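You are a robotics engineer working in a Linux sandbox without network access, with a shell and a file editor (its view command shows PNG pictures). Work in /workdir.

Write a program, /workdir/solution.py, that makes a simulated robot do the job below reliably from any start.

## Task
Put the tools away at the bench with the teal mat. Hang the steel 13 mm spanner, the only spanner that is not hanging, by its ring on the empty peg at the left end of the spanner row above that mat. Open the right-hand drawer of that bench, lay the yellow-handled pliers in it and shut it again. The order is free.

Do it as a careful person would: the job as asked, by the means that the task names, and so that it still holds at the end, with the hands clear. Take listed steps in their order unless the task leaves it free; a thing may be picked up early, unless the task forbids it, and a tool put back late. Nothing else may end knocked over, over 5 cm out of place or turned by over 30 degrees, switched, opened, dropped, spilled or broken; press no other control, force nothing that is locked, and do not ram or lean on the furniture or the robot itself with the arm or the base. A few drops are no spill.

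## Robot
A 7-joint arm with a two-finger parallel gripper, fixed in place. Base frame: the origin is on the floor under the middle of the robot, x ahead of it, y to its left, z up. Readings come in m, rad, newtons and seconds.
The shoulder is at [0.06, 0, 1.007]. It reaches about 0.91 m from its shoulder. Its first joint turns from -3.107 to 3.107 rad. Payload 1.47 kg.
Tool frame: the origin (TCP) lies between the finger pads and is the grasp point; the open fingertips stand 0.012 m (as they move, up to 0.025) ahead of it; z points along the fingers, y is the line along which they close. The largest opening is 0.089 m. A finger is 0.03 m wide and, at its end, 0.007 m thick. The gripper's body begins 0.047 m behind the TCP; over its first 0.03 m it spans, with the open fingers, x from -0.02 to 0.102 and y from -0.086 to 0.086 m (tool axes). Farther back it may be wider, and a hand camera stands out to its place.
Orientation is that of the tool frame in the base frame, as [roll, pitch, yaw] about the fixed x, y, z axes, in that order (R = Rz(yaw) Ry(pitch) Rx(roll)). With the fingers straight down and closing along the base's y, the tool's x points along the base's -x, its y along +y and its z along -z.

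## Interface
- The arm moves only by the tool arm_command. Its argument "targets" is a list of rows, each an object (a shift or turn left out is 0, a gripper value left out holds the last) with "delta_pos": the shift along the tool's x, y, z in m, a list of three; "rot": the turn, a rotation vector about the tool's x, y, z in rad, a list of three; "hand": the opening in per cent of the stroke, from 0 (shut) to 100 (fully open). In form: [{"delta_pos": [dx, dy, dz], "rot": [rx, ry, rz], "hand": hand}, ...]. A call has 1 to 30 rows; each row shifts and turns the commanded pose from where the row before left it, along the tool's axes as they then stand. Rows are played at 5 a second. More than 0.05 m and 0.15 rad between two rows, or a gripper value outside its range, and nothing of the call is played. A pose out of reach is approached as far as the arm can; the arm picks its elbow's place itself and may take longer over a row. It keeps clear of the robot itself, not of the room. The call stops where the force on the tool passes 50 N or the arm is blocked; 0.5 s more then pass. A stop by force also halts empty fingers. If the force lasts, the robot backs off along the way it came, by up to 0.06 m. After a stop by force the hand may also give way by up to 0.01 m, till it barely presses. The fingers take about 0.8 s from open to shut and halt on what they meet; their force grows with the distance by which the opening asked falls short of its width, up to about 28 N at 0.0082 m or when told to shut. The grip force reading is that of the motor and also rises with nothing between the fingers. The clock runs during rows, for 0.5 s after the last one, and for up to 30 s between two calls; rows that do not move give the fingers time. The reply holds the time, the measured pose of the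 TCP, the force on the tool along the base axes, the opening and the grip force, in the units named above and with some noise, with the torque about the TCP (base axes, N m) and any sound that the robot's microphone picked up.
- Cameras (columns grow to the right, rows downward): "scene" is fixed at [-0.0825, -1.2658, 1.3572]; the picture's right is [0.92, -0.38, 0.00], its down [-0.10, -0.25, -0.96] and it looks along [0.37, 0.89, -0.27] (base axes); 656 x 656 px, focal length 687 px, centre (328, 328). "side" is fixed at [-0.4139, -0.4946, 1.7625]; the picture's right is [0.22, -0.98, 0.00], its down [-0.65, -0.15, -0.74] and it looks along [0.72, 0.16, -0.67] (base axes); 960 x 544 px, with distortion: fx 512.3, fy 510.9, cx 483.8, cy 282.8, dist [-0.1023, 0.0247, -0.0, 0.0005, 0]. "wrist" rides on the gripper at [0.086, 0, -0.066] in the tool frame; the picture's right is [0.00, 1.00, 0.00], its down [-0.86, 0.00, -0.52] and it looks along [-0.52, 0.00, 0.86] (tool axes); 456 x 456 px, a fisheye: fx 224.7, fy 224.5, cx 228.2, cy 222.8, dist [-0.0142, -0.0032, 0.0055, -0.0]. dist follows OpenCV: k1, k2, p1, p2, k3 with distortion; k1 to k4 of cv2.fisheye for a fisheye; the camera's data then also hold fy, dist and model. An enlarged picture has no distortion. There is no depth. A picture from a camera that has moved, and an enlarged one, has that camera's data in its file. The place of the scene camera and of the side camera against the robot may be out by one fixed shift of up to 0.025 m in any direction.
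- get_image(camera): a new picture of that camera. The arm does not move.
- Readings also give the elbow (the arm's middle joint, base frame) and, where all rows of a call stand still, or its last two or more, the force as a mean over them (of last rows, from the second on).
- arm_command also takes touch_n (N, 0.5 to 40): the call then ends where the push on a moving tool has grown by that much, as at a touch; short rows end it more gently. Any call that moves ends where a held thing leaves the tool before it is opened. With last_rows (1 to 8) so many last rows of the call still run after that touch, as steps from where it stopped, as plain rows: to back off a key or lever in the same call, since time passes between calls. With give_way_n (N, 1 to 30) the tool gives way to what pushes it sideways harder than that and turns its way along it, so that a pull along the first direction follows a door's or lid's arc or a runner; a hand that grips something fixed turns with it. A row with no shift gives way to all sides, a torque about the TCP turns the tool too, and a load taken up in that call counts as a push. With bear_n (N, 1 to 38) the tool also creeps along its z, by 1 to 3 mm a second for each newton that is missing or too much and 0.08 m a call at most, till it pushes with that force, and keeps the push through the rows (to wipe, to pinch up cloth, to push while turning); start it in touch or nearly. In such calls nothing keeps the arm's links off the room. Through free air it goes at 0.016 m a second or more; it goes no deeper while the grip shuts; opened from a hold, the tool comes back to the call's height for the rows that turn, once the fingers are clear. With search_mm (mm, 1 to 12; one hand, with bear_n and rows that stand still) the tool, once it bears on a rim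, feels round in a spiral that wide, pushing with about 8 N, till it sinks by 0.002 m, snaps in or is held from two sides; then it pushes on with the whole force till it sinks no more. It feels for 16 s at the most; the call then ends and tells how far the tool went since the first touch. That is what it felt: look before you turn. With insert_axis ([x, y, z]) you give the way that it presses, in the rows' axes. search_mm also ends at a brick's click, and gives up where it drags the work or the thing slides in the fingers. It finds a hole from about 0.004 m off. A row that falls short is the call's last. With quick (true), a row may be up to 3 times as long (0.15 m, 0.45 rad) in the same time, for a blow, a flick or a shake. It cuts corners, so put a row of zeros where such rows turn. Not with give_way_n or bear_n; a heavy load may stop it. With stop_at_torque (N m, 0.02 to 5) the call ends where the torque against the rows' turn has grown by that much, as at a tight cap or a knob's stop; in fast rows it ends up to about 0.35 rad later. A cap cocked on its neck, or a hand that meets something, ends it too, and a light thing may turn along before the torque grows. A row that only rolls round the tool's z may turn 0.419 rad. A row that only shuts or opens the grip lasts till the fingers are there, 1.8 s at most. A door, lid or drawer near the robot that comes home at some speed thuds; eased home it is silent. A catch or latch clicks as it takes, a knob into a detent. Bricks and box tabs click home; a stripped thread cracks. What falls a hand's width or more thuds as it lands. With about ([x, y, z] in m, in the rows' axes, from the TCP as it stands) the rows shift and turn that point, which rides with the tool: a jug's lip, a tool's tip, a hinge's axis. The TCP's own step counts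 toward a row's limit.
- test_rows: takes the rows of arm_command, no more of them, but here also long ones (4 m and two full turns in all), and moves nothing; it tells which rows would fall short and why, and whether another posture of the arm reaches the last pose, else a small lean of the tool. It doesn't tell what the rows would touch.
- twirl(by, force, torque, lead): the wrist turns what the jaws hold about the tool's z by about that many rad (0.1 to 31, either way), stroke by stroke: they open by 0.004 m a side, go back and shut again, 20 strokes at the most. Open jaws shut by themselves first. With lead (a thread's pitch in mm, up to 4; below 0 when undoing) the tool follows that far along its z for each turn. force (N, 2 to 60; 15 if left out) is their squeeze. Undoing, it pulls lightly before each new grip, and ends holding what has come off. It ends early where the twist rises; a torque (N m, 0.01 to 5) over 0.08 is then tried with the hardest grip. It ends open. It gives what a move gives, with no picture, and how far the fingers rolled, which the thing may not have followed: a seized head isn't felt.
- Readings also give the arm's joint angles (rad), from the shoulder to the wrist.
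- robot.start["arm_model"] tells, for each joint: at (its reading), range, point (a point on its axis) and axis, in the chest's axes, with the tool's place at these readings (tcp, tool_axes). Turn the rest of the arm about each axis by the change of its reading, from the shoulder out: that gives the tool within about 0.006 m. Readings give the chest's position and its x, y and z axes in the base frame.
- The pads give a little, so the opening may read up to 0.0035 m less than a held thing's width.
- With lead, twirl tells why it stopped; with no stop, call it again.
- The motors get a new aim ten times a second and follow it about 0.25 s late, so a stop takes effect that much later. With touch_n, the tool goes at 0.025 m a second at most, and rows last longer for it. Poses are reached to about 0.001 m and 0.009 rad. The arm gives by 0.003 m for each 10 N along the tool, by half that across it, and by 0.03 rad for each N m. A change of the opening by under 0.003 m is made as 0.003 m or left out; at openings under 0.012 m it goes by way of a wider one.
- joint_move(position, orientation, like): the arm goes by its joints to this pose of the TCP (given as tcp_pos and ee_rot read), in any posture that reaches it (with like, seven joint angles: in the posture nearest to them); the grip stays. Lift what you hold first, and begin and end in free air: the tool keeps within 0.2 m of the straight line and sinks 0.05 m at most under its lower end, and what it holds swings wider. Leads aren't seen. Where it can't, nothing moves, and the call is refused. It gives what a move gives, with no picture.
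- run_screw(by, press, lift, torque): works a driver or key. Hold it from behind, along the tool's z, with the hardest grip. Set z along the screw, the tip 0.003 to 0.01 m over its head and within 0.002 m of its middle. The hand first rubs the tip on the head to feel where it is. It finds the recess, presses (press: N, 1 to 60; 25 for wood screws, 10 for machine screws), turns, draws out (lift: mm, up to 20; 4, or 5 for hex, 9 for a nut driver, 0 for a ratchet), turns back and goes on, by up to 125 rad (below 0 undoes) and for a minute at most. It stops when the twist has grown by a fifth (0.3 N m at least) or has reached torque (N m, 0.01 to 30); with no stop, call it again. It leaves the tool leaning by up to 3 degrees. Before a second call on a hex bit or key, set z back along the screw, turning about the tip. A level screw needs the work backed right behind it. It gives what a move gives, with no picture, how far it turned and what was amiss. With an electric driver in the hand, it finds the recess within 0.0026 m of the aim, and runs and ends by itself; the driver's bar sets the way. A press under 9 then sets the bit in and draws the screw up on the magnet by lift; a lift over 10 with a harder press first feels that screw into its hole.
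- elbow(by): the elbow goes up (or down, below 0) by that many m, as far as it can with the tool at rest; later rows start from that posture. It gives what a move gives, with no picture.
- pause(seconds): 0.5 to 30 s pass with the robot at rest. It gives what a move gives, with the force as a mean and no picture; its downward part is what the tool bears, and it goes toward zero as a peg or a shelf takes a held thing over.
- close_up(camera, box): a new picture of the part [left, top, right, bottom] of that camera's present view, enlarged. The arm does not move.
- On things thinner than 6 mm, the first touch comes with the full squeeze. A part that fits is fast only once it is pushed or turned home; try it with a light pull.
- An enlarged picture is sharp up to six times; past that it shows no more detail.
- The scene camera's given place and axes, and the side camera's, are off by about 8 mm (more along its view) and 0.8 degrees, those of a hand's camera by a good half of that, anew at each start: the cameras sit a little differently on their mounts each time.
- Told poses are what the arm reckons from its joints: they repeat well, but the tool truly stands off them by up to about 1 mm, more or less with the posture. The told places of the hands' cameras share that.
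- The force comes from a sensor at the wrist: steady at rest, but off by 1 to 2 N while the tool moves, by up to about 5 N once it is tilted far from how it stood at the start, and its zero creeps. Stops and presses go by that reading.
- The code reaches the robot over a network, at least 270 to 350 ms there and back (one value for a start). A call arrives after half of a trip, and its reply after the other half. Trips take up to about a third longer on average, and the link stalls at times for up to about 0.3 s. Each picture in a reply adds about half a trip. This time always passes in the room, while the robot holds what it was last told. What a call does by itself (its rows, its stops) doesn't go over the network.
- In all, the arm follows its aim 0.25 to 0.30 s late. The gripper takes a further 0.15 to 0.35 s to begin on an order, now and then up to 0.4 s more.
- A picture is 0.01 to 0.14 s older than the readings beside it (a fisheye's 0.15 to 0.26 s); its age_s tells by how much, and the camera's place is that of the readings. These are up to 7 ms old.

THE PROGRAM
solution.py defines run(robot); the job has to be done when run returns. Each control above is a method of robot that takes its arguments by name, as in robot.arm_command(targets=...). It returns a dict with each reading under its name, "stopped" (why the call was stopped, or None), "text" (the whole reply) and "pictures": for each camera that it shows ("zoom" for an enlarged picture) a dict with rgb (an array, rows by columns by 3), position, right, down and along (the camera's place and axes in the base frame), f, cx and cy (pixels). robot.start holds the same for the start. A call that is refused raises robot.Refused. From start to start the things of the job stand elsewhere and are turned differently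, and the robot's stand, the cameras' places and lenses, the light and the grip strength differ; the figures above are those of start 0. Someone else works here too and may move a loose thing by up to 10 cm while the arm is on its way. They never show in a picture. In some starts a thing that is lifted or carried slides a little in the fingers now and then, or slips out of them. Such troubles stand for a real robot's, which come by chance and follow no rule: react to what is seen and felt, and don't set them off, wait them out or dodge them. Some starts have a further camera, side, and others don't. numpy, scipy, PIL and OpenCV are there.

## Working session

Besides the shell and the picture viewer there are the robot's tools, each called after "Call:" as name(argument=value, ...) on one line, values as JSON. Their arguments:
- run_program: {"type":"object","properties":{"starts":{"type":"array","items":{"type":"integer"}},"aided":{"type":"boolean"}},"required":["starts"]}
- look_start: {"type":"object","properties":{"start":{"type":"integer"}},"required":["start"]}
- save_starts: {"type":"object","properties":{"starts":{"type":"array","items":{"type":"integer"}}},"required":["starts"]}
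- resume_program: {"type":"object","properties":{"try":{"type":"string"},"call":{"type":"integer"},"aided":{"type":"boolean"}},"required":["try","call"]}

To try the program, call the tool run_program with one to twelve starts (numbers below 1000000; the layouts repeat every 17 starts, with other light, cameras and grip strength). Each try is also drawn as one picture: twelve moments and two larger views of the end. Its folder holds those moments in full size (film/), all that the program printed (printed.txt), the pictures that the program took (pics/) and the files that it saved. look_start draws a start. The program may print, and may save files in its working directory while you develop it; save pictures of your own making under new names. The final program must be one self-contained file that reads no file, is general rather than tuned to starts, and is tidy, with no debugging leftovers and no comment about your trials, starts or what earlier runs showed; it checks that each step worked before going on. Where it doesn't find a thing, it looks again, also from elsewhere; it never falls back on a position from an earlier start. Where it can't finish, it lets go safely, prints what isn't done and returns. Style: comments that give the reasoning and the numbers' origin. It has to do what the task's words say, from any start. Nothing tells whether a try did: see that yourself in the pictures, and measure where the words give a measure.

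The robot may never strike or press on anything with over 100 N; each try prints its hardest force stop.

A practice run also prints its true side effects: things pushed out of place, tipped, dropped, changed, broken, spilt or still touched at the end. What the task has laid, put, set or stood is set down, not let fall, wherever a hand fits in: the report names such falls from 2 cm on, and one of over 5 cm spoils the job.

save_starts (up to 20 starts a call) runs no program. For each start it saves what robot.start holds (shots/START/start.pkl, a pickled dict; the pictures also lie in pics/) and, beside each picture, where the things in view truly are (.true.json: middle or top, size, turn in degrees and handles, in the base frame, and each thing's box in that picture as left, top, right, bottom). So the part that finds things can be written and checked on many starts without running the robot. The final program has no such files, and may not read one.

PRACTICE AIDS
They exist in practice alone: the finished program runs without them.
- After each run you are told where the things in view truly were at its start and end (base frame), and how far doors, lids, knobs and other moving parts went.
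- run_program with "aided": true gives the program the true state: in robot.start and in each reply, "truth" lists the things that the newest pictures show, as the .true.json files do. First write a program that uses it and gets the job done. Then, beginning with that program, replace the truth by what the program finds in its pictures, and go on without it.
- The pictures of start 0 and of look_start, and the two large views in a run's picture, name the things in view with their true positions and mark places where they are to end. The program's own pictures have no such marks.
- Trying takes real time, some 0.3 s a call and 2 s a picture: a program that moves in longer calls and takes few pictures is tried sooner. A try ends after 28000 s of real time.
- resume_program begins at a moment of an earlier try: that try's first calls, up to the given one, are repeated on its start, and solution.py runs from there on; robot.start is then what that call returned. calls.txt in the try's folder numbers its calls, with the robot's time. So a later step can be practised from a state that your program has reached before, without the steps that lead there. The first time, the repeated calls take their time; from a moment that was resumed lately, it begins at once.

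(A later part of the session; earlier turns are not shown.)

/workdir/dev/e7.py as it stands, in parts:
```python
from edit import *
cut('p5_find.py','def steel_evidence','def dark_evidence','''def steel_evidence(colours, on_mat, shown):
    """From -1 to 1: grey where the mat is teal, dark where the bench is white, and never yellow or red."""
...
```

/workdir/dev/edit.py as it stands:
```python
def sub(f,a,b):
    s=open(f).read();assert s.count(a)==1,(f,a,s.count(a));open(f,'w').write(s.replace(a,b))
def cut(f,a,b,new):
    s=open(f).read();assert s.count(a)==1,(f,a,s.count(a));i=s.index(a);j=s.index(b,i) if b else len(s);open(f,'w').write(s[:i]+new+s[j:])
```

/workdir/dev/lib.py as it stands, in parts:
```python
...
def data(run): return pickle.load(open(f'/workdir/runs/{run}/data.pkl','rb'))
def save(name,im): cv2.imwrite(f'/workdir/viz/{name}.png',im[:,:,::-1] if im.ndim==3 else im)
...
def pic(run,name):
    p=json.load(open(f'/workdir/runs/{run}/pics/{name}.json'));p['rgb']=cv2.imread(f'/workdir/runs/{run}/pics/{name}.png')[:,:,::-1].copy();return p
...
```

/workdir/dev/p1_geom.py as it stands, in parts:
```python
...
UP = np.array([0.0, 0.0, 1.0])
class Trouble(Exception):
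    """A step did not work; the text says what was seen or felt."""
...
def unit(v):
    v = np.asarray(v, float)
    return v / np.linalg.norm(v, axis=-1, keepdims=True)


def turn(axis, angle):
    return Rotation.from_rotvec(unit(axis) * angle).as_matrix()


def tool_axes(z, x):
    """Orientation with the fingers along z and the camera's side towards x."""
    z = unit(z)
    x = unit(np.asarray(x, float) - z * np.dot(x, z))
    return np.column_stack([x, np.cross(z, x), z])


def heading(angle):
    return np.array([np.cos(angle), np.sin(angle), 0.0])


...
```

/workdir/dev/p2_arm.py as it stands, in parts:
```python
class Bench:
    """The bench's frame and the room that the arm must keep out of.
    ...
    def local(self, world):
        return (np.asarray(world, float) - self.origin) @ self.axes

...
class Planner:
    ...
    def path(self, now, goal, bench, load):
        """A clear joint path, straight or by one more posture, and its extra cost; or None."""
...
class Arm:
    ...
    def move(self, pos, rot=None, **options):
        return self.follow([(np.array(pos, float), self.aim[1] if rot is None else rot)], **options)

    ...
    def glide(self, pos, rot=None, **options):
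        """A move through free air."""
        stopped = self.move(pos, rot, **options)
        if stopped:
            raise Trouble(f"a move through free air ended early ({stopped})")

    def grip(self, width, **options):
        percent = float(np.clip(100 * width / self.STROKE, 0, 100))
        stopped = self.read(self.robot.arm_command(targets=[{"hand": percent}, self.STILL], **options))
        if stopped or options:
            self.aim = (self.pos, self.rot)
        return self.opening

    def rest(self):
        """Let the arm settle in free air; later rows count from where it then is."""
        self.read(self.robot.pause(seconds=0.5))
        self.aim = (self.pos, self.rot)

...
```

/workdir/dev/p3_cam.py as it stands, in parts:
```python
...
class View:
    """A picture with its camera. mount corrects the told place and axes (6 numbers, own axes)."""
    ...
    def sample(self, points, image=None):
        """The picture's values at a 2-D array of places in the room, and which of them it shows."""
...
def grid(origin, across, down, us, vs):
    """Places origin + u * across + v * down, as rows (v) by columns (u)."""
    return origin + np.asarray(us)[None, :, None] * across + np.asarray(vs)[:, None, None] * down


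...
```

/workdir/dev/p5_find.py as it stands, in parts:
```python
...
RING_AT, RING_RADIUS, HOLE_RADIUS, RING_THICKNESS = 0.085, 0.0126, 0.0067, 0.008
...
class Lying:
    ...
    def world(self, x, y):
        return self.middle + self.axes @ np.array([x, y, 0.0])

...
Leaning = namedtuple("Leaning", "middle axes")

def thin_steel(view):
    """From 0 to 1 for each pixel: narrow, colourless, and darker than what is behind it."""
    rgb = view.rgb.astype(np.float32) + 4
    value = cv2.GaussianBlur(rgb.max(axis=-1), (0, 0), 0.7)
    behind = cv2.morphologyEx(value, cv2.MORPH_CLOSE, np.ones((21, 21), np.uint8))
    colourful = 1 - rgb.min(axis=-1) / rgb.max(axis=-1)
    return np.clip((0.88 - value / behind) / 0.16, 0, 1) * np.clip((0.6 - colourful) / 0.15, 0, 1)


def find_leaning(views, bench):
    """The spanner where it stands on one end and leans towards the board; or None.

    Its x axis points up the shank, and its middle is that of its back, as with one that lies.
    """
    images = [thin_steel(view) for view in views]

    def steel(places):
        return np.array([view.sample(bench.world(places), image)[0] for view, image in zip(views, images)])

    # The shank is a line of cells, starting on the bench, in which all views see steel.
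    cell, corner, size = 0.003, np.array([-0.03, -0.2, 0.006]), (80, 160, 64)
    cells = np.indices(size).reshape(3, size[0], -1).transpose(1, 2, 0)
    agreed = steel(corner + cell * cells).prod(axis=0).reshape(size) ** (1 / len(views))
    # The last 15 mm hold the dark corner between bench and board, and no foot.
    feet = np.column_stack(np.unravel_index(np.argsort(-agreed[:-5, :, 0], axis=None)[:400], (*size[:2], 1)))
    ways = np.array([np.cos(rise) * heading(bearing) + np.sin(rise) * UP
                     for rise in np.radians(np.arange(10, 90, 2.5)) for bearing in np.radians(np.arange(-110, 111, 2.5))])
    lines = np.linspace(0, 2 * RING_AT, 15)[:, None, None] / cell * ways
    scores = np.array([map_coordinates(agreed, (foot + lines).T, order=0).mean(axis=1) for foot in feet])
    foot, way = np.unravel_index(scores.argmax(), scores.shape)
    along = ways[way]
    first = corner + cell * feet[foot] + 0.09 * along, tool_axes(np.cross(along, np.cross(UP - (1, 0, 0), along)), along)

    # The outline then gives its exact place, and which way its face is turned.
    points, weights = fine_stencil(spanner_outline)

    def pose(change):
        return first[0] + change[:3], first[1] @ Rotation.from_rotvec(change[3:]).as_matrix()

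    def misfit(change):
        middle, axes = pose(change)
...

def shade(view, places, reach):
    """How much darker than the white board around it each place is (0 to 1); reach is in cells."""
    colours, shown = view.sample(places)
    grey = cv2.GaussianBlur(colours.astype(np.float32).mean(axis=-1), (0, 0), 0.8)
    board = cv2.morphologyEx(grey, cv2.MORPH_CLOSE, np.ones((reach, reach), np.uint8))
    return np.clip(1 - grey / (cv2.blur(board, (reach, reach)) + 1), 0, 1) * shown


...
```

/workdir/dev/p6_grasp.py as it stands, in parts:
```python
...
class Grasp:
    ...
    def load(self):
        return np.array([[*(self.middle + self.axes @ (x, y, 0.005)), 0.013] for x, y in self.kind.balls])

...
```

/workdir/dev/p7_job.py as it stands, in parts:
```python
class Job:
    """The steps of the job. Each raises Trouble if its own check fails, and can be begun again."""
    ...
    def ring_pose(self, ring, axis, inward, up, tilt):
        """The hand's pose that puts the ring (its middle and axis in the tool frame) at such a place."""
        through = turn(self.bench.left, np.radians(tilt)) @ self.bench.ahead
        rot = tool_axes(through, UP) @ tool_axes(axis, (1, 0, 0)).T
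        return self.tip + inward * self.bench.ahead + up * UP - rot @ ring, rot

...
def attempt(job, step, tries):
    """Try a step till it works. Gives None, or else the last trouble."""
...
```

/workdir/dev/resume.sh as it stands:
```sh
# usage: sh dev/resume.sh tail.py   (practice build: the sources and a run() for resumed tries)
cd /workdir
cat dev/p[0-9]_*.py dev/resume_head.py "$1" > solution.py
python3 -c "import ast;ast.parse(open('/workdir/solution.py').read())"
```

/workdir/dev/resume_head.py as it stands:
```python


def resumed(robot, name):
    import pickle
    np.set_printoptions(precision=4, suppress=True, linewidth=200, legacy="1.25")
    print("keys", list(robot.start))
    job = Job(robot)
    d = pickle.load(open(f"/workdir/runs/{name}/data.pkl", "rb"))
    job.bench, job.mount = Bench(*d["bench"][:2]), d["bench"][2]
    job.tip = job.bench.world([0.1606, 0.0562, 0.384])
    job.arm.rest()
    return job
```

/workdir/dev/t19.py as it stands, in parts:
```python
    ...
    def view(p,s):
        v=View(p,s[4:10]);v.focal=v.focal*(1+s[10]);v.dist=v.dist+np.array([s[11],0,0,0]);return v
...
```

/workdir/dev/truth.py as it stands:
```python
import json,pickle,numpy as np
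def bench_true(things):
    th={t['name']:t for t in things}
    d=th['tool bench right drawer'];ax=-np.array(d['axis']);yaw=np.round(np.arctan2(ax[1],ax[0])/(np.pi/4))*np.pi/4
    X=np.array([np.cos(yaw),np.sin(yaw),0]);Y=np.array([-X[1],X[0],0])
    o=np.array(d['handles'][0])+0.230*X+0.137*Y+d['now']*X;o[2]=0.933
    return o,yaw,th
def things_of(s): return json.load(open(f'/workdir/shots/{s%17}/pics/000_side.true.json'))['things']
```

```bash
cd /workdir && cat > dev/r3.py <<'E'


def run(robot):
    import pickle, builtins
    np.set_printoptions(precision=4, suppress=True, linewidth=200, legacy="1.25")
    log = open("log.txt", "w")
    global print
    print = lambda *a: (builtins.print(*a, file=log, flush=True), ":" in str(a[0]) and builtins.print(*a))
    job = Job(robot)
    attempt(job, job.survey, 2)
    pickle.dump(job.data, open("data.pkl", "wb"))
    places = [(-0.11, -0.04, 20), (-0.06, -0.04, 20), (-0.04, -0.02, 18), (-0.022, -0.001, 15), (-0.009, 0.0025, 20), (-0.004, 0.0007, 20), (0.002, -0.003, 20)]
    rnd = np.random.default_rng(int(abs(job.bench.origin.sum()) * 1e5))
    todo = sorted(rnd.choice(len(places), 3, replace=False))
    thread = job.thread

    def dropping(poses):
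        if not todo:
            return thread(poses)
        k = todo.pop(0)
        ring = poses[0][1].T @ (job.tip + job.THREADING[0][0] * job.bench.ahead + job.THREADING[0][1] * UP - poses[0][0])
        axis = poses[0][1].T @ turn(job.bench.left, np.radians(20)) @ job.bench.ahead
        if k > 4:
            job.arm.glide(*poses[0], step=0.01)
        job.arm.move(*job.ring_pose(ring, axis, *places[k]), step=0.01 if k < 5 else 0.002)
        job.arm.grip(0.016)
        job.arm.rest()
        job.arm.grip(0)
        raise Trouble(f"dropped at {places[k]}")

    job.thread = dropping
    print("result:", attempt(job, job.stow_spanner, 5))
E
sh dev/resume.sh dev/r3.py
```

```text
(no output)
```

Call:
run_program(starts=[1,2,5,12,15,16], aided=true)

```text
start 1: the program ran to its end; ended at 623 s after 356 calls; force stops 0; side effects: spannermm was dropped, not set down; picture: runs/017_start1/film.png
truly, at the start (base frame, m): spanner middle [0.356, 0.527, 0.937], turned 102.0 degrees; first spanner peg top [0.354, 0.748, 1.31], turned 0.0 degrees; tool bench right drawer middle [0.53, 0.486, 0.803], slid to 0.0 (shut 0.0, open 0.306); pliers middle [0.487, 0.568, 0.938], turned -53.0 degrees
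truly, at the end (base frame, m): spanner middle [0.419, 0.725, 0.937], turned 11.0 degrees; first spanner peg top [0.354, 0.748, 1.31], turned 0.0 degrees; tool bench right drawer middle [0.53, 0.486, 0.803], slid to 0.0 (shut 0.0, open 0.306); pliers middle [0.485, 0.568, 0.938], turned -51.0 degrees; long-nose pliers middle [0.455, 0.751, 1.062], turned -180.0 degrees; craft mat middle [0.41, 0.562, 0.931], turned 0.0 degrees; tweezers middle [0.379, 0.74, 0.933], turned 1.0 degrees; hex key middle [0.564, 0.748, 0.932], turned 178.0 degrees; tape measure middle [0.356, 0.748, 1.028], turned 1.0 degrees; hex key set middle [0.617, 0.748, 1.059], turned 0.0 degrees; paint pot middle [0.654, 0.738, 0.953], turned 0.0 degrees; instant glue bottle middle [0.691, 0.715, 0.976], turned 0.0 degrees; spanner middle [0.455, 0.75, 1.227], turned -180.0 degrees; spanner middle [0.401, 0.75, 1.223], turned 88.0 degrees; spanner middle [0.505, 0.751, 1.231], turned -75.0 degrees; paint pot middle [0.73, 0.73, 0.953], turned 0.0 degrees
truly, parts that move: tool bench right drawer slides from 0 (shut) to 306 (open) mm: 0 at the start, 0 to 0 on the way, 0 at the end; tool bench left drawer slides from 0 (shut) to 306 (open) mm: 0 at the start, 0 to 0 on the way, 0 at the end; tyre inflator pressure dial turns from 0 (shut) to 120 (open) degrees: 0 at the start, 0 to 0 on the way, 0 at the end; tyre inflator start button slides from 0 (shut) to 3 (open) mm: -0 at the start, -0 to -0 on the way, -0 at the end; orbital sander switch turns from -7 (shut) to 7 (open) degrees: -7 at the start, -7 to -7 on the way, -7 at the end
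stow spanner: dropped at (-0.06, -0.04, 20)
stow spanner: a move by the joints ended early (the held thing left the tool; the commanded pose is now the measured one)
stow spanner: dropped at (-0.009, 0.0025, 20)
stow spanner: the leaning spanner was missed
stow spanner: the leaning spanner was missed
stow spanner: the leaning spanner was missed
stow spanner: the leaning spanner was missed
stow spanner: the leaning spanner was missed
stow spanner: the leaning spanner was missed
stow spanner: the leaning spanner was missed
result: the leaning spanner was missed

start 2: the program ran to its end; ended at 487 s after 284 calls; force stops 0; side effects: spannermm was dropped, not set down; picture: runs/017_start2/film.png
truly, at the start (base frame, m): spanner middle [0.292, 0.582, 0.937], turned -31.0 degrees; first spanner peg top [0.304, 0.798, 1.31], turned 0.0 degrees; tool bench right drawer middle [0.48, 0.536, 0.803], slid to 0.0 (shut 0.0, open 0.306); pliers middle [0.512, 0.581, 0.938], turned -6.0 degrees
truly, at the end (base frame, m): spanner middle [0.304, 0.788, 1.219], turned 107.0 degrees; first spanner peg top [0.304, 0.798, 1.31], turned 0.0 degrees; tool bench right drawer middle [0.48, 0.536, 0.803], slid to 0.0 (shut 0.0, open 0.306); pliers middle [0.512, 0.581, 0.938], turned -6.0 degrees; spanner middle [0.351, 0.8, 1.223], turned 88.0 degrees; spanner middle [0.405, 0.8, 1.227], turned -180.0 degrees; screwdriver middle [0.23, 0.798, 1.099], turned -159.0 degrees; spanner middle [0.455, 0.801, 1.231], turned -75.0 degrees; long-nose pliers middle [0.405, 0.801, 1.062], turned 0.0 degrees; craft mat middle [0.36, 0.612, 0.931], turned 0.0 degrees; screwdriver middle [0.191, 0.798, 1.118], turned -161.0 degrees; tape measure middle [0.306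, 0.801, 1.028], turned 0.0 degrees; spanner middle [0.503, 0.801, 1.239], turned -99.0 degrees; screwdriver middle [0.155, 0.798, 1.105], turned -57.0 degrees; spanner middle [0.556, 0.801, 1.243], turned -4.0 degrees; hex key set middle [0.567, 0.798, 1.059], turned 0.0 degrees
truly, parts that move: tool bench right drawer slides from 0 (shut) to 306 (open) mm: 0 at the start, 0 to 0 on the way, 0 at the end; tool bench left drawer slides from 0 (shut) to 306 (open) mm: 0 at the start, 0 to 0 on the way, 0 at the end; power board power switch turns from -7 (shut) to 7 (open) degrees: 7 at the start, 7 to 7 on the way, 7 at the end
stow spanner: dropped at (-0.06, -0.04, 20)
stow spanner: dropped at (-0.04, -0.02, 18)
stow spanner: the leaning spanner was missed
stow spanner: dropped at (0.002, -0.003, 20)
result: None

start 5: the program ran to its end; ended at 472 s after 281 calls; force stops 0; side effects: spannermm was dropped, not set down; picture: runs/017_start5/film.png
truly, at the start (base frame, m): spanner middle [0.317, 0.626, 0.937], turned -137.0 degrees; first spanner peg top [0.304, 0.848, 1.31], turned 0.0 degrees; tool bench right drawer middle [0.48, 0.586, 0.803], slid to 0.0 (shut 0.0, open 0.306); pliers middle [0.46, 0.677, 0.938], turned 101.0 degrees
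truly, at the end (base frame, m): spanner middle [0.303, 0.839, 1.219], turned 73.0 degrees; first spanner peg top [0.304, 0.848, 1.31], turned 0.0 degrees; tool bench right drawer middle [0.48, 0.586, 0.803], slid to 0.0 (shut 0.0, open 0.306); pliers middle [0.46, 0.677, 0.938], turned 101.0 degrees; spanner middle [0.351, 0.85, 1.223], turned 88.0 degrees; spanner middle [0.405, 0.85, 1.227], turned -180.0 degrees; spanner middle [0.455, 0.851, 1.231], turned -75.0 degrees; screwdriver middle [0.23, 0.848, 1.099], turned -159.0 degrees; long-nose pliers middle [0.405, 0.851, 1.062], turned 0.0 degrees; craft mat middle [0.36, 0.662, 0.931], turned 0.0 degrees; screwdriver middle [0.191, 0.848, 1.118], turned -161.0 degrees; tape measure middle [0.305, 0.852, 1.028], turned 0.0 degrees; spanner middle [0.503, 0.851, 1.239], turned -99.0 degrees; screwdriver middle [0.155, 0.848, 1.105], turned -57.0 degrees; spanner middle [0.556, 0.851, 1.243], turned -4.0 degrees; hex key set middle [0.567, 0.848, 1.059], turned 0.0 degrees
truly, parts that move: tool bench right drawer slides from 0 (shut) to 306 (open) mm: 0 at the start, 0 to 0 on the way, 0 at the end; tool bench left drawer slides from 0 (shut) to 306 (open) mm: 0 at the start, 0 to 0 on the way, 0 at the end
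stow spanner: dropped at (-0.06, -0.04, 20)
stow spanner: the leaning spanner was missed
stow spanner: dropped at (-0.022, -0.001, 15)
stow spanner: dropped at (-0.004, 0.0007, 20)
result: None

start 12: the program ran to its end; ended at 533 s after 306 calls; force stops 0; side effects: spannermm was dropped, not set down; picture: runs/017_start12/film.png
truly, at the start (base frame, m): spanner middle [-0.015, 0.639, 0.937], turned -57.0 degrees; first spanner peg top [0.054, 0.848, 1.31], turned 0.0 degrees; tool bench right drawer middle [0.23, 0.586, 0.803], slid to 0.0 (shut 0.0, open 0.306); pliers middle [0.204, 0.639, 0.938], turned 22.0 degrees
truly, at the end (base frame, m): spanner middle [0.052, 0.843, 1.219], turned 30.0 degrees; first spanner peg top [0.054, 0.848, 1.31], turned 0.0 degrees; tool bench right drawer middle [0.23, 0.586, 0.803], slid to 0.0 (shut 0.0, open 0.306); pliers middle [0.204, 0.639, 0.938], turned 21.0 degrees; spanner middle [0.101, 0.85, 1.223], turned 88.0 degrees; spanner middle [0.155, 0.85, 1.227], turned -180.0 degrees; spanner middle [0.205, 0.851, 1.231], turned -75.0 degrees; screwdriver middle [-0.02, 0.848, 1.099], turned -159.0 degrees; long-nose pliers middle [0.155, 0.851, 1.062], turned 0.0 degrees; craft mat middle [0.11, 0.662, 0.931], turned 0.0 degrees; screwdriver middle [-0.059, 0.848, 1.118], turned -161.0 degrees; tape measure middle [0.056, 0.852, 1.028], turned -1.0 degrees; spanner middle [0.253, 0.851, 1.239], turned -99.0 degrees; screwdriver middle [-0.095, 0.848, 1.105], turned -57.0 degrees; spanner middle [0.306, 0.851, 1.243], turned -4.0 degrees; hex key set middle [0.317, 0.848, 1.059], turned 0.0 degrees
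truly, parts that move: tool bench right drawer slides from 0 (shut) to 306 (open) mm: 0 at the start, 0 to 0 on the way, 0 at the end; microscope power button slides from 0 (shut) to 3 (open) mm: -0 at the start, -0 to -0 on the way, -0 at the end; tool bench left drawer slides from 0 (shut) to 306 (open) mm: 0 at the start, 0 to 0 on the way, 0 at the end; cordless drill trigger slides from 0 (shut) to 7 (open) mm: -0 at the start, -0 to -0 on the way, -0 at the end; orbital sander switch turns from -7 (shut) to 7 (open) degrees: -7 at the start, -7 to -7 on the way, -7 at the end
stow spanner: dropped at (-0.06, -0.04, 20)
stow spanner: the spanner did not come to lie flat
stow spanner: dropped at (-0.022, -0.001, 15)
stow spanner: the leaning spanner was missed
stow spanner: dropped at (-0.004, 0.0007, 20)
result: None

start 15: the program ran to its end; ended at 979 s after 606 calls; force stops 0; side effects: none; picture: runs/017_start15/film.png
truly, at the start (base frame, m): spanner middle [0.263, 0.588, 0.937], turned 55.0 degrees; first spanner peg top [0.304, 0.798, 1.31], turned 0.0 degrees; tool bench right drawer middle [0.48, 0.536, 0.803], slid to 0.0 (shut 0.0, open 0.306); pliers middle [0.442, 0.626, 0.938], turned 28.0 degrees
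truly, at the end (base frame, m): spanner middle [0.307, 0.687, 0.966], turned 88.0 degrees; first spanner peg top [0.304, 0.798, 1.31], turned 0.0 degrees; tool bench right drawer middle [0.48, 0.536, 0.803], slid to 0.0 (shut 0.0, open 0.306); pliers middle [0.442, 0.626, 0.938], turned 27.0 degrees; craft mat middle [0.36, 0.612, 0.931], turned 0.0 degrees; tape measure middle [0.306, 0.802, 1.028], turned 0.0 degrees; tweezers middle [0.329, 0.79, 0.933], turned 1.0 degrees; long-nose pliers middle [0.405, 0.801, 1.062], turned 0.0 degrees; screwdriver middle [0.23, 0.798, 1.099], turned -159.0 degrees; screwdriver middle [0.191, 0.798, 1.118], turned -161.0 degrees; screwdriver middle [0.155, 0.798, 1.105], turned -57.0 degrees; multimeter middle [0.05, 0.6, 0.956], turned 8.0 degrees; spanner middle [0.351, 0.8, 1.223], turned 88.0 degrees; screwdriver middle [0.118, 0.798, 1.119], turned -159.0 degrees; spanner middle [0.405, 0.8, 1.227], turned -180.0 degrees; screwdriver middle [0.076, 0.798, 1.109], turned 66.0 degrees
truly, parts that move: tool bench right drawer slides from 0 (shut) to 306 (open) mm: 0 at the start, 0 to 0 on the way, 0 at the end; tool bench left drawer slides from 0 (shut) to 306 (open) mm: 0 at the start, 0 to 0 on the way, 0 at the end; orbital sander switch turns from -7 (shut) to 7 (open) degrees: -7 at the start, -7 to -7 on the way, -7 at the end
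stow spanner: dropped at (-0.11, -0.04, 20)
stow spanner: the spanner could not be picked up
stow spanner: the spanner could not be picked up
stow spanner: the spanner could not be picked up
stow spanner: the spanner could not be picked up
stow spanner: the spanner could not be picked up
result: the spanner could not be picked up

start 16: the program ran to its end; ended at 1260 s after 730 calls; force stops 0; side effects: spannermm was dropped, not set down; picture: runs/017_start16/film.png
truly, at the start (base frame, m): spanner middle [0.54, 0.18, 0.937], turned -123.0 degrees; first spanner peg top [0.744, 0.314, 1.31], turned -45.0 degrees; tool bench right drawer middle [0.683, 0.004, 0.803], slid to 0.0 (shut 0.0, open 0.306); pliers middle [0.697, 0.032, 0.938], turned -120.0 degrees
truly, at the end (base frame, m): spanner middle [0.731, 0.222, 0.938], turned 32.0 degrees; first spanner peg top [0.744, 0.314, 1.31], turned -45.0 degrees; tool bench right drawer middle [0.683, 0.004, 0.803], slid to 0.0 (shut 0.0, open 0.306); pliers middle [0.697, 0.033, 0.938], turned -120.0 degrees; craft mat middle [0.652, 0.143, 0.931], turned -45.0 degrees; tape measure middle [0.747, 0.315, 1.028], turned -45.0 degrees; long-nose pliers middle [0.817, 0.245, 1.062], turned -45.0 degrees; tweezers middle [0.751, 0.296, 0.933], turned -65.0 degrees; screwdriver middle [0.692, 0.366, 1.099], turned 156.0 degrees; screwdriver middle [0.664, 0.394, 1.118], turned 154.0 degrees; spanner middle [0.779, 0.282, 1.223], turned 43.0 degrees; hex key middle [0.893, 0.165, 0.932], turned 133.0 degrees; spanner middle [0.817, 0.245, 1.227], turned 135.0 degrees; screwdriver middle [0.638, 0.42, 1.105], turned -102.0 degrees; hex key set middle [0.93, 0.128, 1.059], turned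 -45.0 degrees; spanner middle [0.853, 0.209, 1.231], turned -120.0 degrees
truly, parts that move: tool bench right drawer slides from 0 (shut) to 306 (open) mm: 0 at the start, 0 to 0 on the way, 0 at the end; tool bench left drawer slides from 0 (shut) to 306 (open) mm: 0 at the start, 0 to 0 on the way, 0 at the end; microscope power button slides from 0 (shut) to 3 (open) mm: -0 at the start, -0 to -0 on the way, -0 at the end
stow spanner: dropped at (-0.11, -0.04, 20)
stow spanner: the spanner's ring was not seen in the hand
stow spanner: dropped at (-0.022, -0.001, 15)
stow spanner: dropped at (-0.004, 0.0007, 20)
stow spanner: the spanner could not be picked up
stow spanner: the spanner could not be picked up
stow spanner: the spanner could not be picked up
result: the spanner could not be picked up
```

```bash
cd /workdir && for s in 1 2 5 12; do echo "== $s"; grep -E "leaning|stow|laid|rak|grasp|match.*edge" runs/017_start$s/log.txt | cut -c1-170 | head -24; done
```

```text
== 1
spanner grasp (-0.015, 0, 0) (0, 0)
stow spanner: dropped at (-0.06, -0.04, 20)
  leaning 0.74691874 0.23372529447078705 [0.1198 0.0653 0.0814] [0.587  0.0276 0.8091] [-0.7303 -0.4133  0.5439]
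leaning gripped (-0.04, 0, 0) (0, 0) 0.05327446334522998 0.0124 [ 0.2  -0.43  0.36]
stow spanner: a move by the joints ended early (the held thing left the tool; the commanded pose is now the measured one)
  leaning 0.7415362 0.2096864879131317 [ 0.1957 -0.1283  0.0082] [-0.091   0.9895  0.1119] [-0.8082 -0.139   0.5723]
spanner grasp (-0.015, 0, 0) (0, 0)
stow spanner: dropped at (-0.009, 0.0025, 20)
  leaning 0.96402985 0.21556296944618225 [ 0.1539 -0.0234  0.0126] [-0.3251  0.9303  0.17  ] [-0.7486 -0.363   0.5548]
leaning gripped (-0.025, 0, 0) (-12, 0) -0.007539798843747315 0.0 [-0.04 -0.52  0.48]
stow spanner: the leaning spanner was missed
  leaning 0.9864325 0.21104702353477478 [ 0.1462 -0.0136  0.019 ] [-0.2975  0.9429  0.15  ] [-0.7609 -0.3291  0.5593]
leaning gripped (-0.025, 0, 0) (0, 0) -0.002835937643739444 0.0 [-0.15 -0.28  0.63]
stow spanner: the leaning spanner was missed
  leaning 0.98216975 0.21310721337795258 [ 0.1454 -0.0149  0.0201] [-0.3069  0.9368  0.1679] [-0.7699 -0.3481  0.5348]
leaning gripped (-0.025, 0, 0) (0, 0) -0.004606504227567677 0.0 [-0.08 -0.43  0.25]
stow spanner: the leaning spanner was missed
  leaning 0.97498477 0.2236993908882141 [ 0.1506 -0.0223  0.0155] [-0.3253  0.9301  0.1708] [-0.737  -0.3625  0.5705]
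leaning gripped (-0.025, 0, 0) (-12, 0) -0.0030368705061239835 0.0 [-0.02 -0.23  0.46]
stow spanner: the leaning spanner was missed
  leaning 0.97007644 0.21465705335140228 [ 0.1467 -0.0127  0.0179] [-0.2872  0.9474  0.1412] [-0.7645 -0.3155  0.5622]
leaning gripped (-0.04, 0, 0) (0, 0) -0.005622162588770553 0.0 [-0.26 -0.39 -0.2 ]
stow spanner: the leaning spanner was missed
  leaning 0.9914808 0.21205677092075348 [ 0.1455 -0.0123  0.0194] [-0.2951  0.9436  0.1502] [-0.7628 -0.3273  0.5577]
== 2
spanner grasp (-0.015, 0, 0) (0, 0)
stow spanner: dropped at (-0.06, -0.04, 20)
  leaning 0.93425995 0.2726559340953827 [0.1224 0.051  0.0822] [0.5953 0.0447 0.8023] [-0.7074  0.5026  0.4969]
leaning gripped (-0.04, 0, 0) (0, 0) 0.046678580415486684 0.012 [0.9  0.28 0.49]
laid [-0.07    0.0568  0.025 ] 0.0025617093986213257 [0.1 0.2 0.7] 0.0116
spanner grasp (-0.015, 0, 0) (0, 0)
stow spanner: dropped at (-0.04, -0.02, 18)
  leaning 0.96234614 0.25720468163490295 [0.1319 0.0581 0.0814] [ 0.5141 -0.0438  0.8566] [-0.6951 -0.6065  0.3861]
leaning gripped (-0.04, 0, 0) (0, 0) 0.034817936940433794 0.0036 [-0.15  0.82  0.03]
stow spanner: the leaning spanner was missed
  leaning 0.97070396 0.3062587082386017 [0.1348 0.0568 0.0866] [ 0.5209 -0.045   0.8524] [-0.7688  0.4093  0.4914]
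leaning gripped (-0.04, 0, 0) (0, 0) 0.04468191338079107 0.012 [0.57 0.24 0.42]
laid [-0.07    0.0566  0.025 ] 0.0012617093986213579 [-0.2 -0.4  0.4] 0.012
spanner grasp (-0.015, 0, 0) (0, 0)
stow spanner: dropped at (0.002, -0.003, 20)
== 5
spanner grasp (-0.015, 0, 0) (0, -3)
stow spanner: dropped at (-0.06, -0.04, 20)
  leaning 0.83597565 0.23915214836597443 [0.1203 0.0511 0.0788] [0.6121 0.029  0.7902] [-0.6482  0.5908  0.4804]
leaning gripped (-0.04, 0, 0) (0, 0) 0.04046871065644421 0.0039 [0.04 0.02 0.2 ]
stow spanner: the leaning spanner was missed
  leaning 0.77149975 0.2418133020401001 [0.1212 0.0542 0.082 ] [0.6105 0.0418 0.7909] [-0.692  -0.4576  0.5583]
leaning gripped (-0.04, 0, 0) (0, 0) 0.047565366944190085 0.0123 [ 0.01 -0.19 -0.19]
laid [-0.07   0.056  0.025] 0.0027006866164662746 [-0.3 -0.2  0.6] 0.0123
spanner grasp (-0.015, 0, 0) (0, 0)
stow spanner: dropped at (-0.022, -0.001, 15)
  leaning 0.9465654 0.30533915758132935 [0.1408 0.0604 0.088 ] [0.4803 0.0549 0.8754] [-0.8689  0.1657  0.4664]
leaning gripped (-0.04, 0, 0) (0, 0) 0.049167749430340815 0.0123 [0.08 0.14 0.04]
laid [-0.07    0.0561  0.025 ] 0.0015006866164662958 [-0.2 -0.1 -0.1] 0.0123
spanner grasp (-0.015, 0, 0) (0, 0)
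stow spanner: dropped at (-0.004, 0.0007, 20)
== 12
spanner grasp (-0.015, 0, 0) (0, 0)
stow spanner: dropped at (-0.06, -0.04, 20)
  leaning 0.79593146 0.22708767652511597 [0.1193 0.0521 0.0775] [0.6109 0.0213 0.7914] [-0.6126  0.6459  0.4555]
leaning gripped (-0.04, 0, 0) (0, 0) 0.03615110288413095 0.0116 [ 0.54 -0.29  0.14]
laid [-0.07    0.0568  0.025 ] 0.004222877931724156 [-0.2  0.   0.5] 0.0116
laid [-0.07    0.0568  0.025 ] 0.004422877931724134 [ 0.  -0.9  0.4] 0.0112
laid [-0.07    0.0568  0.025 ] 0.003822877931724089 [ 0.1  0.2 -0.6] 0.0036
stow spanner: the spanner did not come to lie flat
  leaning 0.6338554 0.07951962202787399 [ 0.1886 -0.1888  0.0979] [ 0.0891 -0.0607  0.9942] [-0.9957 -0.0306  0.0874]
spanner grasp (-0.015, 0, 0) (0, 0)
stow spanner: dropped at (-0.022, -0.001, 15)
  leaning 0.82664526 0.19174179434776306 [0.1384 0.0727 0.0857] [0.5218 0.1101 0.8459] [-0.7544 -0.4034  0.5178]
leaning gripped (-0.04, 0, 0) (0, 0) 0.039705268299881635 0.004 [ 0.57  0.62 -0.24]
stow spanner: the leaning spanner was missed
  leaning 0.75213814 0.2317763715982437 [0.1417 0.0728 0.0904] [0.4909 0.0908 0.8665] [-0.6964  0.6385  0.3276]
leaning gripped (-0.04, 0, 0) (0, 0) 0.032787283195732236 0.0124 [ 0.54 -0.39 -0.18]
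laid [-0.07    0.0567  0.025 ] 0.0023228779317241433 [0.2 0.6 0. ] 0.012
spanner grasp (-0.015, 0, 0) (0, 0)
stow spanner: dropped at (-0.004, 0.0007, 20)
```

```bash
cd /workdir && for s in 15 16; do echo "== $s"; grep -E "leaning|stow|laid|rak|grasp|match|touched|gripped|lifted" runs/017_start$s/log.txt | cut -c1-150 | sed -n '6,44p' | tr '\n' ';' | sed 's/  */ /g'; echo; done; cat > dev/leanpics.py <<'E'
from lib import *
def triples(run):
    d=data(run);B=Bench(*d['bench'][:2]);fs=sorted(glob.glob(f'/workdir/runs/{run}/pics/*_wrist.json'));out=[]
    P=[json.load(open(f)) for f in fs]
    L=[B.local(p['position']) for p in P]
    for k in range(len(fs)-2):
        if abs(L[k][0]+0.059)<0.012 and abs(L[k][1]+0.034)<0.012 and abs(L[k][2]-0.17)<0.012:
            out.append([os.path.basename(f)[:-5] for f in fs[k:k+3]])
    return B,d['bench'][2],out
if __name__=='__main__':
    ims=[]
    for run,ks in (('017_start1',(0,2)),('017_start2',(1,)),('017_start5',(0,)),('017_start12',(2,)),('017_start15',(0,)),('017_start16',(0,-1))):
        B,m,T=triples(run);print(run,len(T))
        for k in ks:
            ims.append(np.hstack([pic(run,n)['rgb'][20:270,120:340] for n in T[k]]))
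    save('m',np.vstack([np.hstack(ims[k:k+2]) for k in range(0,len(ims),2)]))
E
cd dev; python3 leanpics.py
```

```text
== 15
gripped 0.012;lifted 0.012 0.11272632173873963 [ 0.02 -0.23 -1. ] [ 0.991 0.33 0.319 1.41 -0.106 1.419 0.358];stow spanner: dropped at (-0.11, -0.04, 20); leaning 0.6914304 0.2019653469324112 [ 0.1901 -0.1213 0.0122] [-0.0891 0.9894 0.1148] [-0.8222 -0.1381 0.5522]; match spanner [ 0.0552 0.0593 183.0368 0.5733];spanner grasp (-0.015, 0, 0) (-10, 0); match spanner [ 0.0808 0.049 356.2769 0.603 ];spanner grasp (-0.015, 0, 0) (15, 0); match spanner [ 0.0746 0.0534 -1.7983 0.6753];spanner grasp (-0.015, 0, 0) (15, 0); match spanner [ 0.0752 0.0523 357.6553 0.6675]; match spanner [ 0.0646 0.0552 180.2931 0.4648];spanner grasp (0, 0, 180) (15, 0); match spanner [ 0.0745 0.0519 357.4379 0.6785];spanner grasp (-0.015, 0, 0) (15, 0); match spanner [ 0.0752 0.053 -2.047 0.6704]; match spanner [ 0.0647 0.0546 179.9985 0.4732];spanner grasp (0, 0, 180) (15, 0); match spanner [ 0.0745 0.0521 357.4411 0.6795];spanner grasp (-0.015, 0, 0) (15, 0); match spanner [ 0.075 0.0526 357.8036 0.6657]; match spanner [ 0.0642 0.0554 180.4691 0.4514]; match spanner [0.079 0.0589 2.0815 0.5864];spanner grasp (-0.015, 0, 0) (15, 0); match spanner [ 0.0745 0.051 356.8647 0.6776];stow spanner: the spanner could not be picked up; leaning 0.7084568 0.19875533878803253 [ 0.1974 -0.1195 0.0074] [-0.0089 0.9978 0.0655] [-0.8109 -0.0456 0.5833]; match spanner [0.0805 0.059 1.7834 0.5829];spanner grasp (-0.015, 0, 0) (15, 0); match spanner [ 0.0744 0.051 356.8266 0.677 ];spanner grasp (-0.015, 0, 0) (15, 0); match spanner [ 0.0751 0.053 357.9519 0.6635]; match spanner [ 0.0648 0.0554 180.5315 0.4471]; match spanner [0.0786 0.0591 2.1793 0.5881];spanner grasp (-0.015, 0, 0) (15, 0);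 match spanner [ 0.0747 0.0509 356.8097 0.6739];spanner grasp (-0.015, 0, 0) (15, 0); match spanner [ 0.0751 0.0533 358.0143 0.6692]; match spanner [ 0.0649 0.0552 180.2597 0.4682];
== 16
gripped 0.0119;lifted 0.0119 0.11264114935432534 [-0.19 0.46 -1. ] [ 0.098 0.023 0.288 1.789 -0.002 1.333 2.532];stow spanner: dropped at (-0.11, -0.04, 20); leaning 0.7009382 0.06646691262722015 [ 0.1797 -0.1816 0.1007] [0.0314 0.0897 0.9955] [-0.987 0.1598 0.0168]; match spanner [0.0787 0.0633 4.3812 0.5931];spanner grasp (-0.015, 0, 0) (15, 0); match spanner [ 0.0747 0.0529 -1.5529 0.6651];spanner grasp (-0.015, 0, 0) (15, 0); match spanner [ 0.0753 0.0553 -0.1457 0.6616]; match spanner [0.0745 0.0573 1.6345 0.5275];touched 0.00031071802056081843;gripped 0.0112;lifted 0.0112 0.11314114935432529 [-0.34 0.51 -1.32] [-0.803 0.503 1.384 1.674 -0.463 1.127 -0.143];stow spanner: the spanner's ring was not seen in the hand;laid [0.0316 0.0553 0.028 ] 0.0004107180205608074 [-0.3 0.6 1. ] 0.0112; leaning 0.7018719 0.18498104810714722 [ 0.1894 -0.1204 0.0135] [-0.1107 0.9876 0.1116] [-0.7968 -0.1553 0.584 ]; match spanner [0.0497 0.0571 0.5345 0.7227];spanner grasp (-0.015, 0, 0) (0, 0); match spanner [0.0477 0.0563 0.3429 0.8077]; match spanner [0.047 0.056 0.3756 0.7893];touched 0.0003411493543252764;gripped 0.0119;lifted 0.0119 0.11284114935432532 [-0.52 0.39 -0.97] [-0.471 0.614 1.211 1.356 -0.567 1.546 -0.11 ];stow spanner: dropped at (-0.022, -0.001, 15); leaning 0.8009263 0.21856282651424408 [0.1458 0.0743 0.092 ] [0.4671 0.1791 0.8659] [-0.6773 0.702 0.2202];leaning gripped (-0.025, 0, 0) (0, 0) 0.021129551277617845 0.0116 [-1.58 -0.4 -0.79]; match spanner [ 0.081 -0.0379 -0.67 0.7056];spanner grasp (-0.015, 0, 0) (15, 0); match spanner [ 0.0788 -0.0381 -0.67 0.7796]; match spanner [ 0.0779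 -0.0381 -0.6442 0.723 ];touched 0.0015107180205607973;gripped 0.0119;lifted 0.0119 0.11284114935432532 [-0.62 0.74 -1.23] [-2.096 -0.81 1.702 1.361 1.031 1.492 -1.07 ];stow spanner: dropped at (-0.004, 0.0007, 20); leaning 0.6896579 0.23284873366355896 [0.1851 0.0656 0.0056] [ 0.3865 0.9221 -0.0202] [-0.7719 0.3354 0.5401]; match spanner [ 0.1126 -0.0004 346.4786 0.578 ];spanner grasp (0, 0, 0) (35, 0); match spanner [ 0.112 -0.0011 346.8139 0.6639]; match spanner [ 0.1231 -0.0036 167.0014 0.4162];
017_start1 9
017_start2 3
017_start5 3
017_start12 4
017_start15 5
017_start16 5
```

View /workdir/viz/m.png

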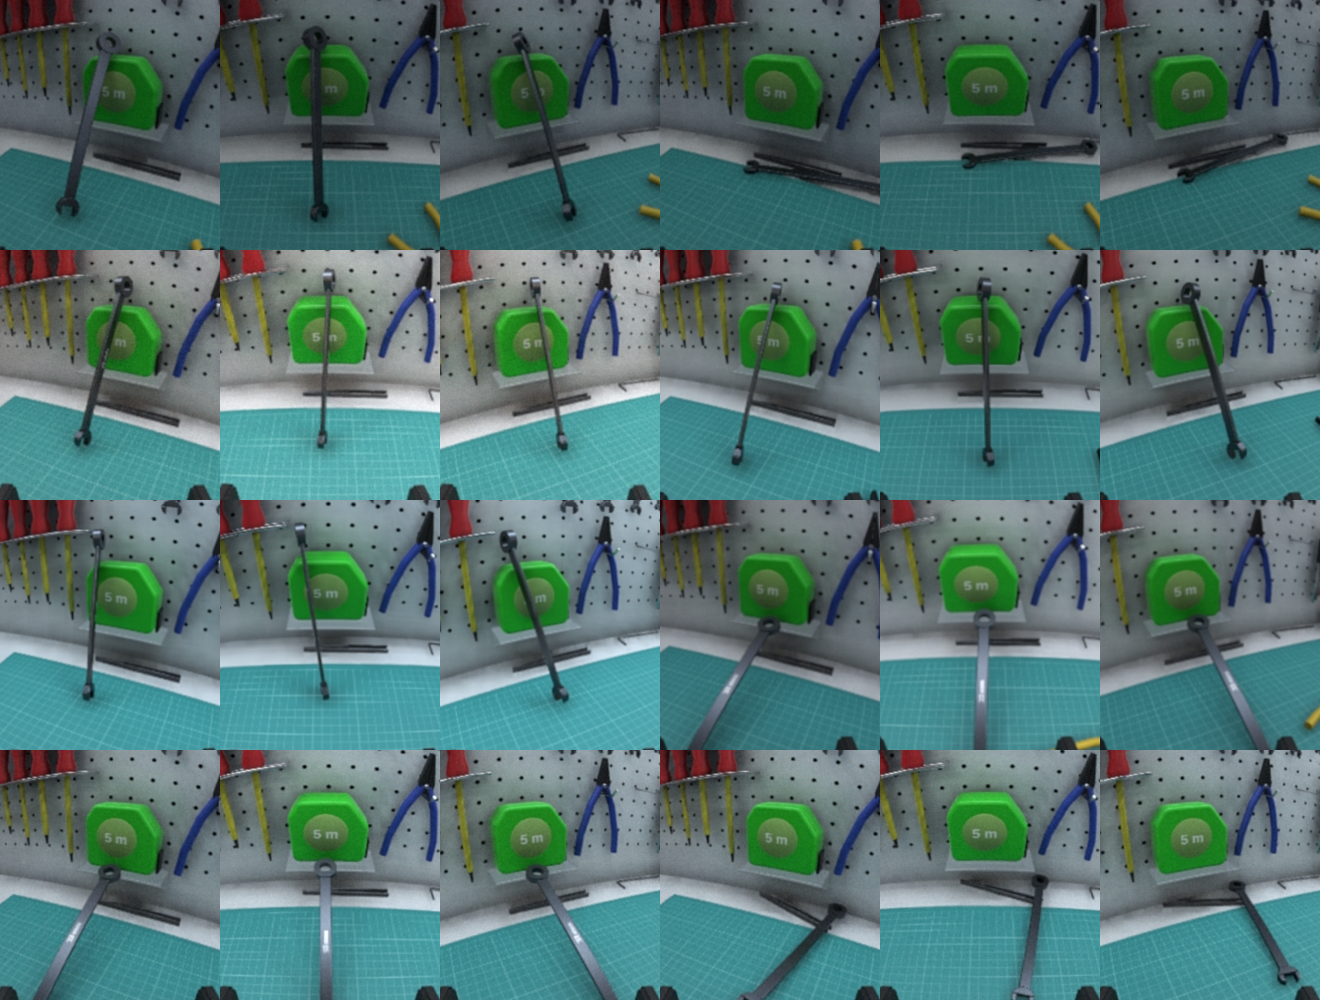

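```bash
cd /workdir/dev && cat > e8.py <<'E'
from edit import *
cut('p5_find.py','def thin_steel(view):','def shade(view','''def thin_steel(view):
    """From 0 to 1 for each pixel: narrow and colourless, before something lighter or coloured."""
    rgb = cv2.GaussianBlur(view.rgb.astype(np.float32) + 4, (0, 0), 0.8)
    value, colour = rgb.max(axis=-1), 1 - rgb.min(axis=-1) / rgb.max(axis=-1)
    # A shank is at most 20 pixels wide, so closing gives what is behind it.
    value_behind, colour_behind = (cv2.morphologyEx(image, cv2.MORPH_CLOSE, np.ones((25, 25), np.uint8))
                                   for image in (value, colour))
    stands_out = np.maximum((0.86 - value / value_behind) / 0.16, (colour_behind - colour - 0.14) / 0.12)
    return np.clip(np.minimum(stands_out, (0.6 - colour) / 0.15), 0, 1)


def find_leaning(views, bench):
    """The spanner where it stands on one end and leans towards the board; or None.

    Only its shank's line is measured, as it may have rolled anyhow. The axes are those of one
    that shows its face to the aisle, x up the shank; the middle is that of its back.
    """
    images = [thin_steel(view) for view in views]

    def way(rise, bearing):
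        return np.cos(rise) * heading(bearing) + np.sin(rise) * UP

    # The shank is a line of cells, starting on the bench, in which all views see steel.
    cell, corner, size = 0.003, np.array([-0.06, -0.2, 0.006]), (90, 160, 64)
    places = bench.world(corner + cell * np.indices(size).reshape(3, size[0], -1).transpose(1, 2, 0))
    agreed = np.prod([view.sample(places, image)[0] for view, image in zip(views, images)], axis=0)
    agreed = agreed.reshape(size) ** (1 / len(views))
    # The last 15 mm hold the dark corner between bench and board, and no foot.
    feet = np.column_stack(np.unravel_index(np.argsort(-agreed[:-5, :, 0], axis=None)[:600], (*size[:2], 1)))
    angles = np.radians([(rise, bearing) for rise in np.arange(10, 90, 2.5) for bearing in np.arange(-100, 101, 2.5)])
    lines = np.linspace(0, 2 * RING_AT, 15)[:, None, None] / cell * [way(*pair) for pair in angles]
    scores = np.array([map_coordinates(agreed, (foot + lines).T, order=0).mean(axis=1) for foot in feet])
    foot, pair = np.unravel_index(scores.argmax(), scores.shape)

    # Then the line is centred on a bar with no steel beside it.
    aside = np.arange(-0.014, 0.0141, 0.001)
    core, flanks = np.exp(-(aside / 0.004) ** 2), np.abs(aside) > 0.0085
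    profile = core / core.sum() - flanks / flanks.sum()

    def misfit(line):
        start, along = bench.world([*line[:2], corner[2]]), bench.axes @ way(*line[2:])
        bars = [view.sample(grid(start, unit(np.cross(along, start - view.position)), along, aside,
                                 np.arange(0.02, 0.16, 0.002)), image)[0] for view, image in zip(views, images)]
        return -np.mean(np.array(bars) @ profile)

    first = np.concatenate([(corner + cell * feet[foot])[:2], angles[pair]])
    steps = np.vstack([np.zeros(4), np.diag([0.004, 0.004, 0.04, 0.04])])
    fit = minimize(misfit, first, method="Nelder-Mead", options={"initial_simplex": first + steps, "xatol": 1e-4})
    along = way(*fit.x[2:])
    print("  leaning", scores.max(), -fit.fun, fit.x[:2], np.degrees(fit.x[2:]))  #D
    # Under 8 degrees of slope it counts as lying.
    if -fit.fun < 0.4 or along[2] < 0.14:
        return None
    axes = tool_axes(np.cross(along, np.cross(UP - (1, 0, 0), along)), along)
    middle = np.array([*fit.x[:2], corner[2]]) + 0.09 * along - axes[:, 2] * RING_THICKNESS / 2
    return Leaning(bench.world(middle), bench.axes @ axes)


''')
E
python3 e8.py; cat > t27.py <<'E'
from leanpics import *
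for run in sys.argv[1:]:
    B,m,T=triples(run);print(run)
    for t in T[:5]: find_leaning([View(pic(run,n),m) for n in t],B)
E
export OMP_NUM_THREADS=1; (python3 t27.py 017_start{1,2,5} > d1.txt 2>&1 & python3 t27.py 017_start{12,15,16} > d2.txt 2>&1; wait); cat d1.txt d2.txt
```

```text
017_start1
  leaning 0.9467301 0.6445668109303188 [0.0664 0.0631] [52.6973  2.0121]
  leaning 0.7643312 0.18194452485076829 [-0.0412  0.2645] [ 60.6749 -94.6427]
  leaning 0.87024647 0.64226088736714 [0.1395 0.0925] [  1.2775 -80.9499]
  leaning 0.87219334 0.6274490180719134 [0.1435 0.0767] [ -2.0092 -77.4867]
  leaning 0.8794396 0.6165400762610431 [0.144  0.0764] [ -2.1605 -77.6475]
017_start2
  leaning 0.9836543 0.6803259937090602 [0.0692 0.0469] [54.6305  4.2795]
  leaning 0.9863441 0.6279664429753042 [0.0874 0.0622] [59.3442 -4.7845]
  leaning 0.9966975 0.7112309577841984 [0.085  0.0613] [57.0825 -4.7907]
017_start5
  leaning 0.9420673 0.5933543925678011 [0.0683 0.0477] [54.3795  3.0959]
  leaning 0.9040106 0.655471266369933 [0.0647 0.05  ] [52.0859  4.4415]
  leaning 0.9700148 0.72827362313822 [0.094  0.0551] [58.8037  5.9827]
017_start12
  leaning 0.943991 0.5674181026829834 [0.0685 0.0495] [54.2174  2.4798]
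  leaning 0.7084876 0.5106317252253038 [ 0.159 -0.032] [ 3.3066 76.7012]
  leaning 0.8923385 0.4624951875149018 [0.0912 0.0608] [58.9065 14.3733]
  leaning 0.8962584 0.5114438295789794 [0.0916 0.0638] [58.2895  9.047 ]
017_start15
  leaning 0.8096387 0.7645602050292472 [-0.0417  0.057 ] [11.3535 -1.789 ]
  leaning 0.8226809 0.7644306247682835 [-0.0425  0.057 ] [11.4593 -1.8502]
  leaning 0.81000936 0.7580152664760493 [-0.0423  0.0573] [11.602  -2.0309]
  leaning 0.8135866 0.7628692546282602 [-0.0413  0.0568] [11.3799 -1.6558]
  leaning 0.7949884 0.7661627751914528 [-0.0423  0.0571] [11.4016 -1.771 ]
017_start16
  leaning 0.8494242 0.774295120534678 [-0.0369  0.0545] [11.3286  1.4531]
  leaning 0.7386276 0.20962727431018516 [-0.0585  0.2605] [ 59.2947 -87.7105]
  leaning 0.8911046 0.471712981737071 [0.0981 0.055 ] [59.9862 22.6835]
  leaning 0.72835594 0.6431603024743882 [ 0.1501 -0.0215] [-0.0175 67.2524]
  leaning 0.7218535 0.6347282273987681 [ 0.1492 -0.0217] [-0.1738 66.685 ]
```

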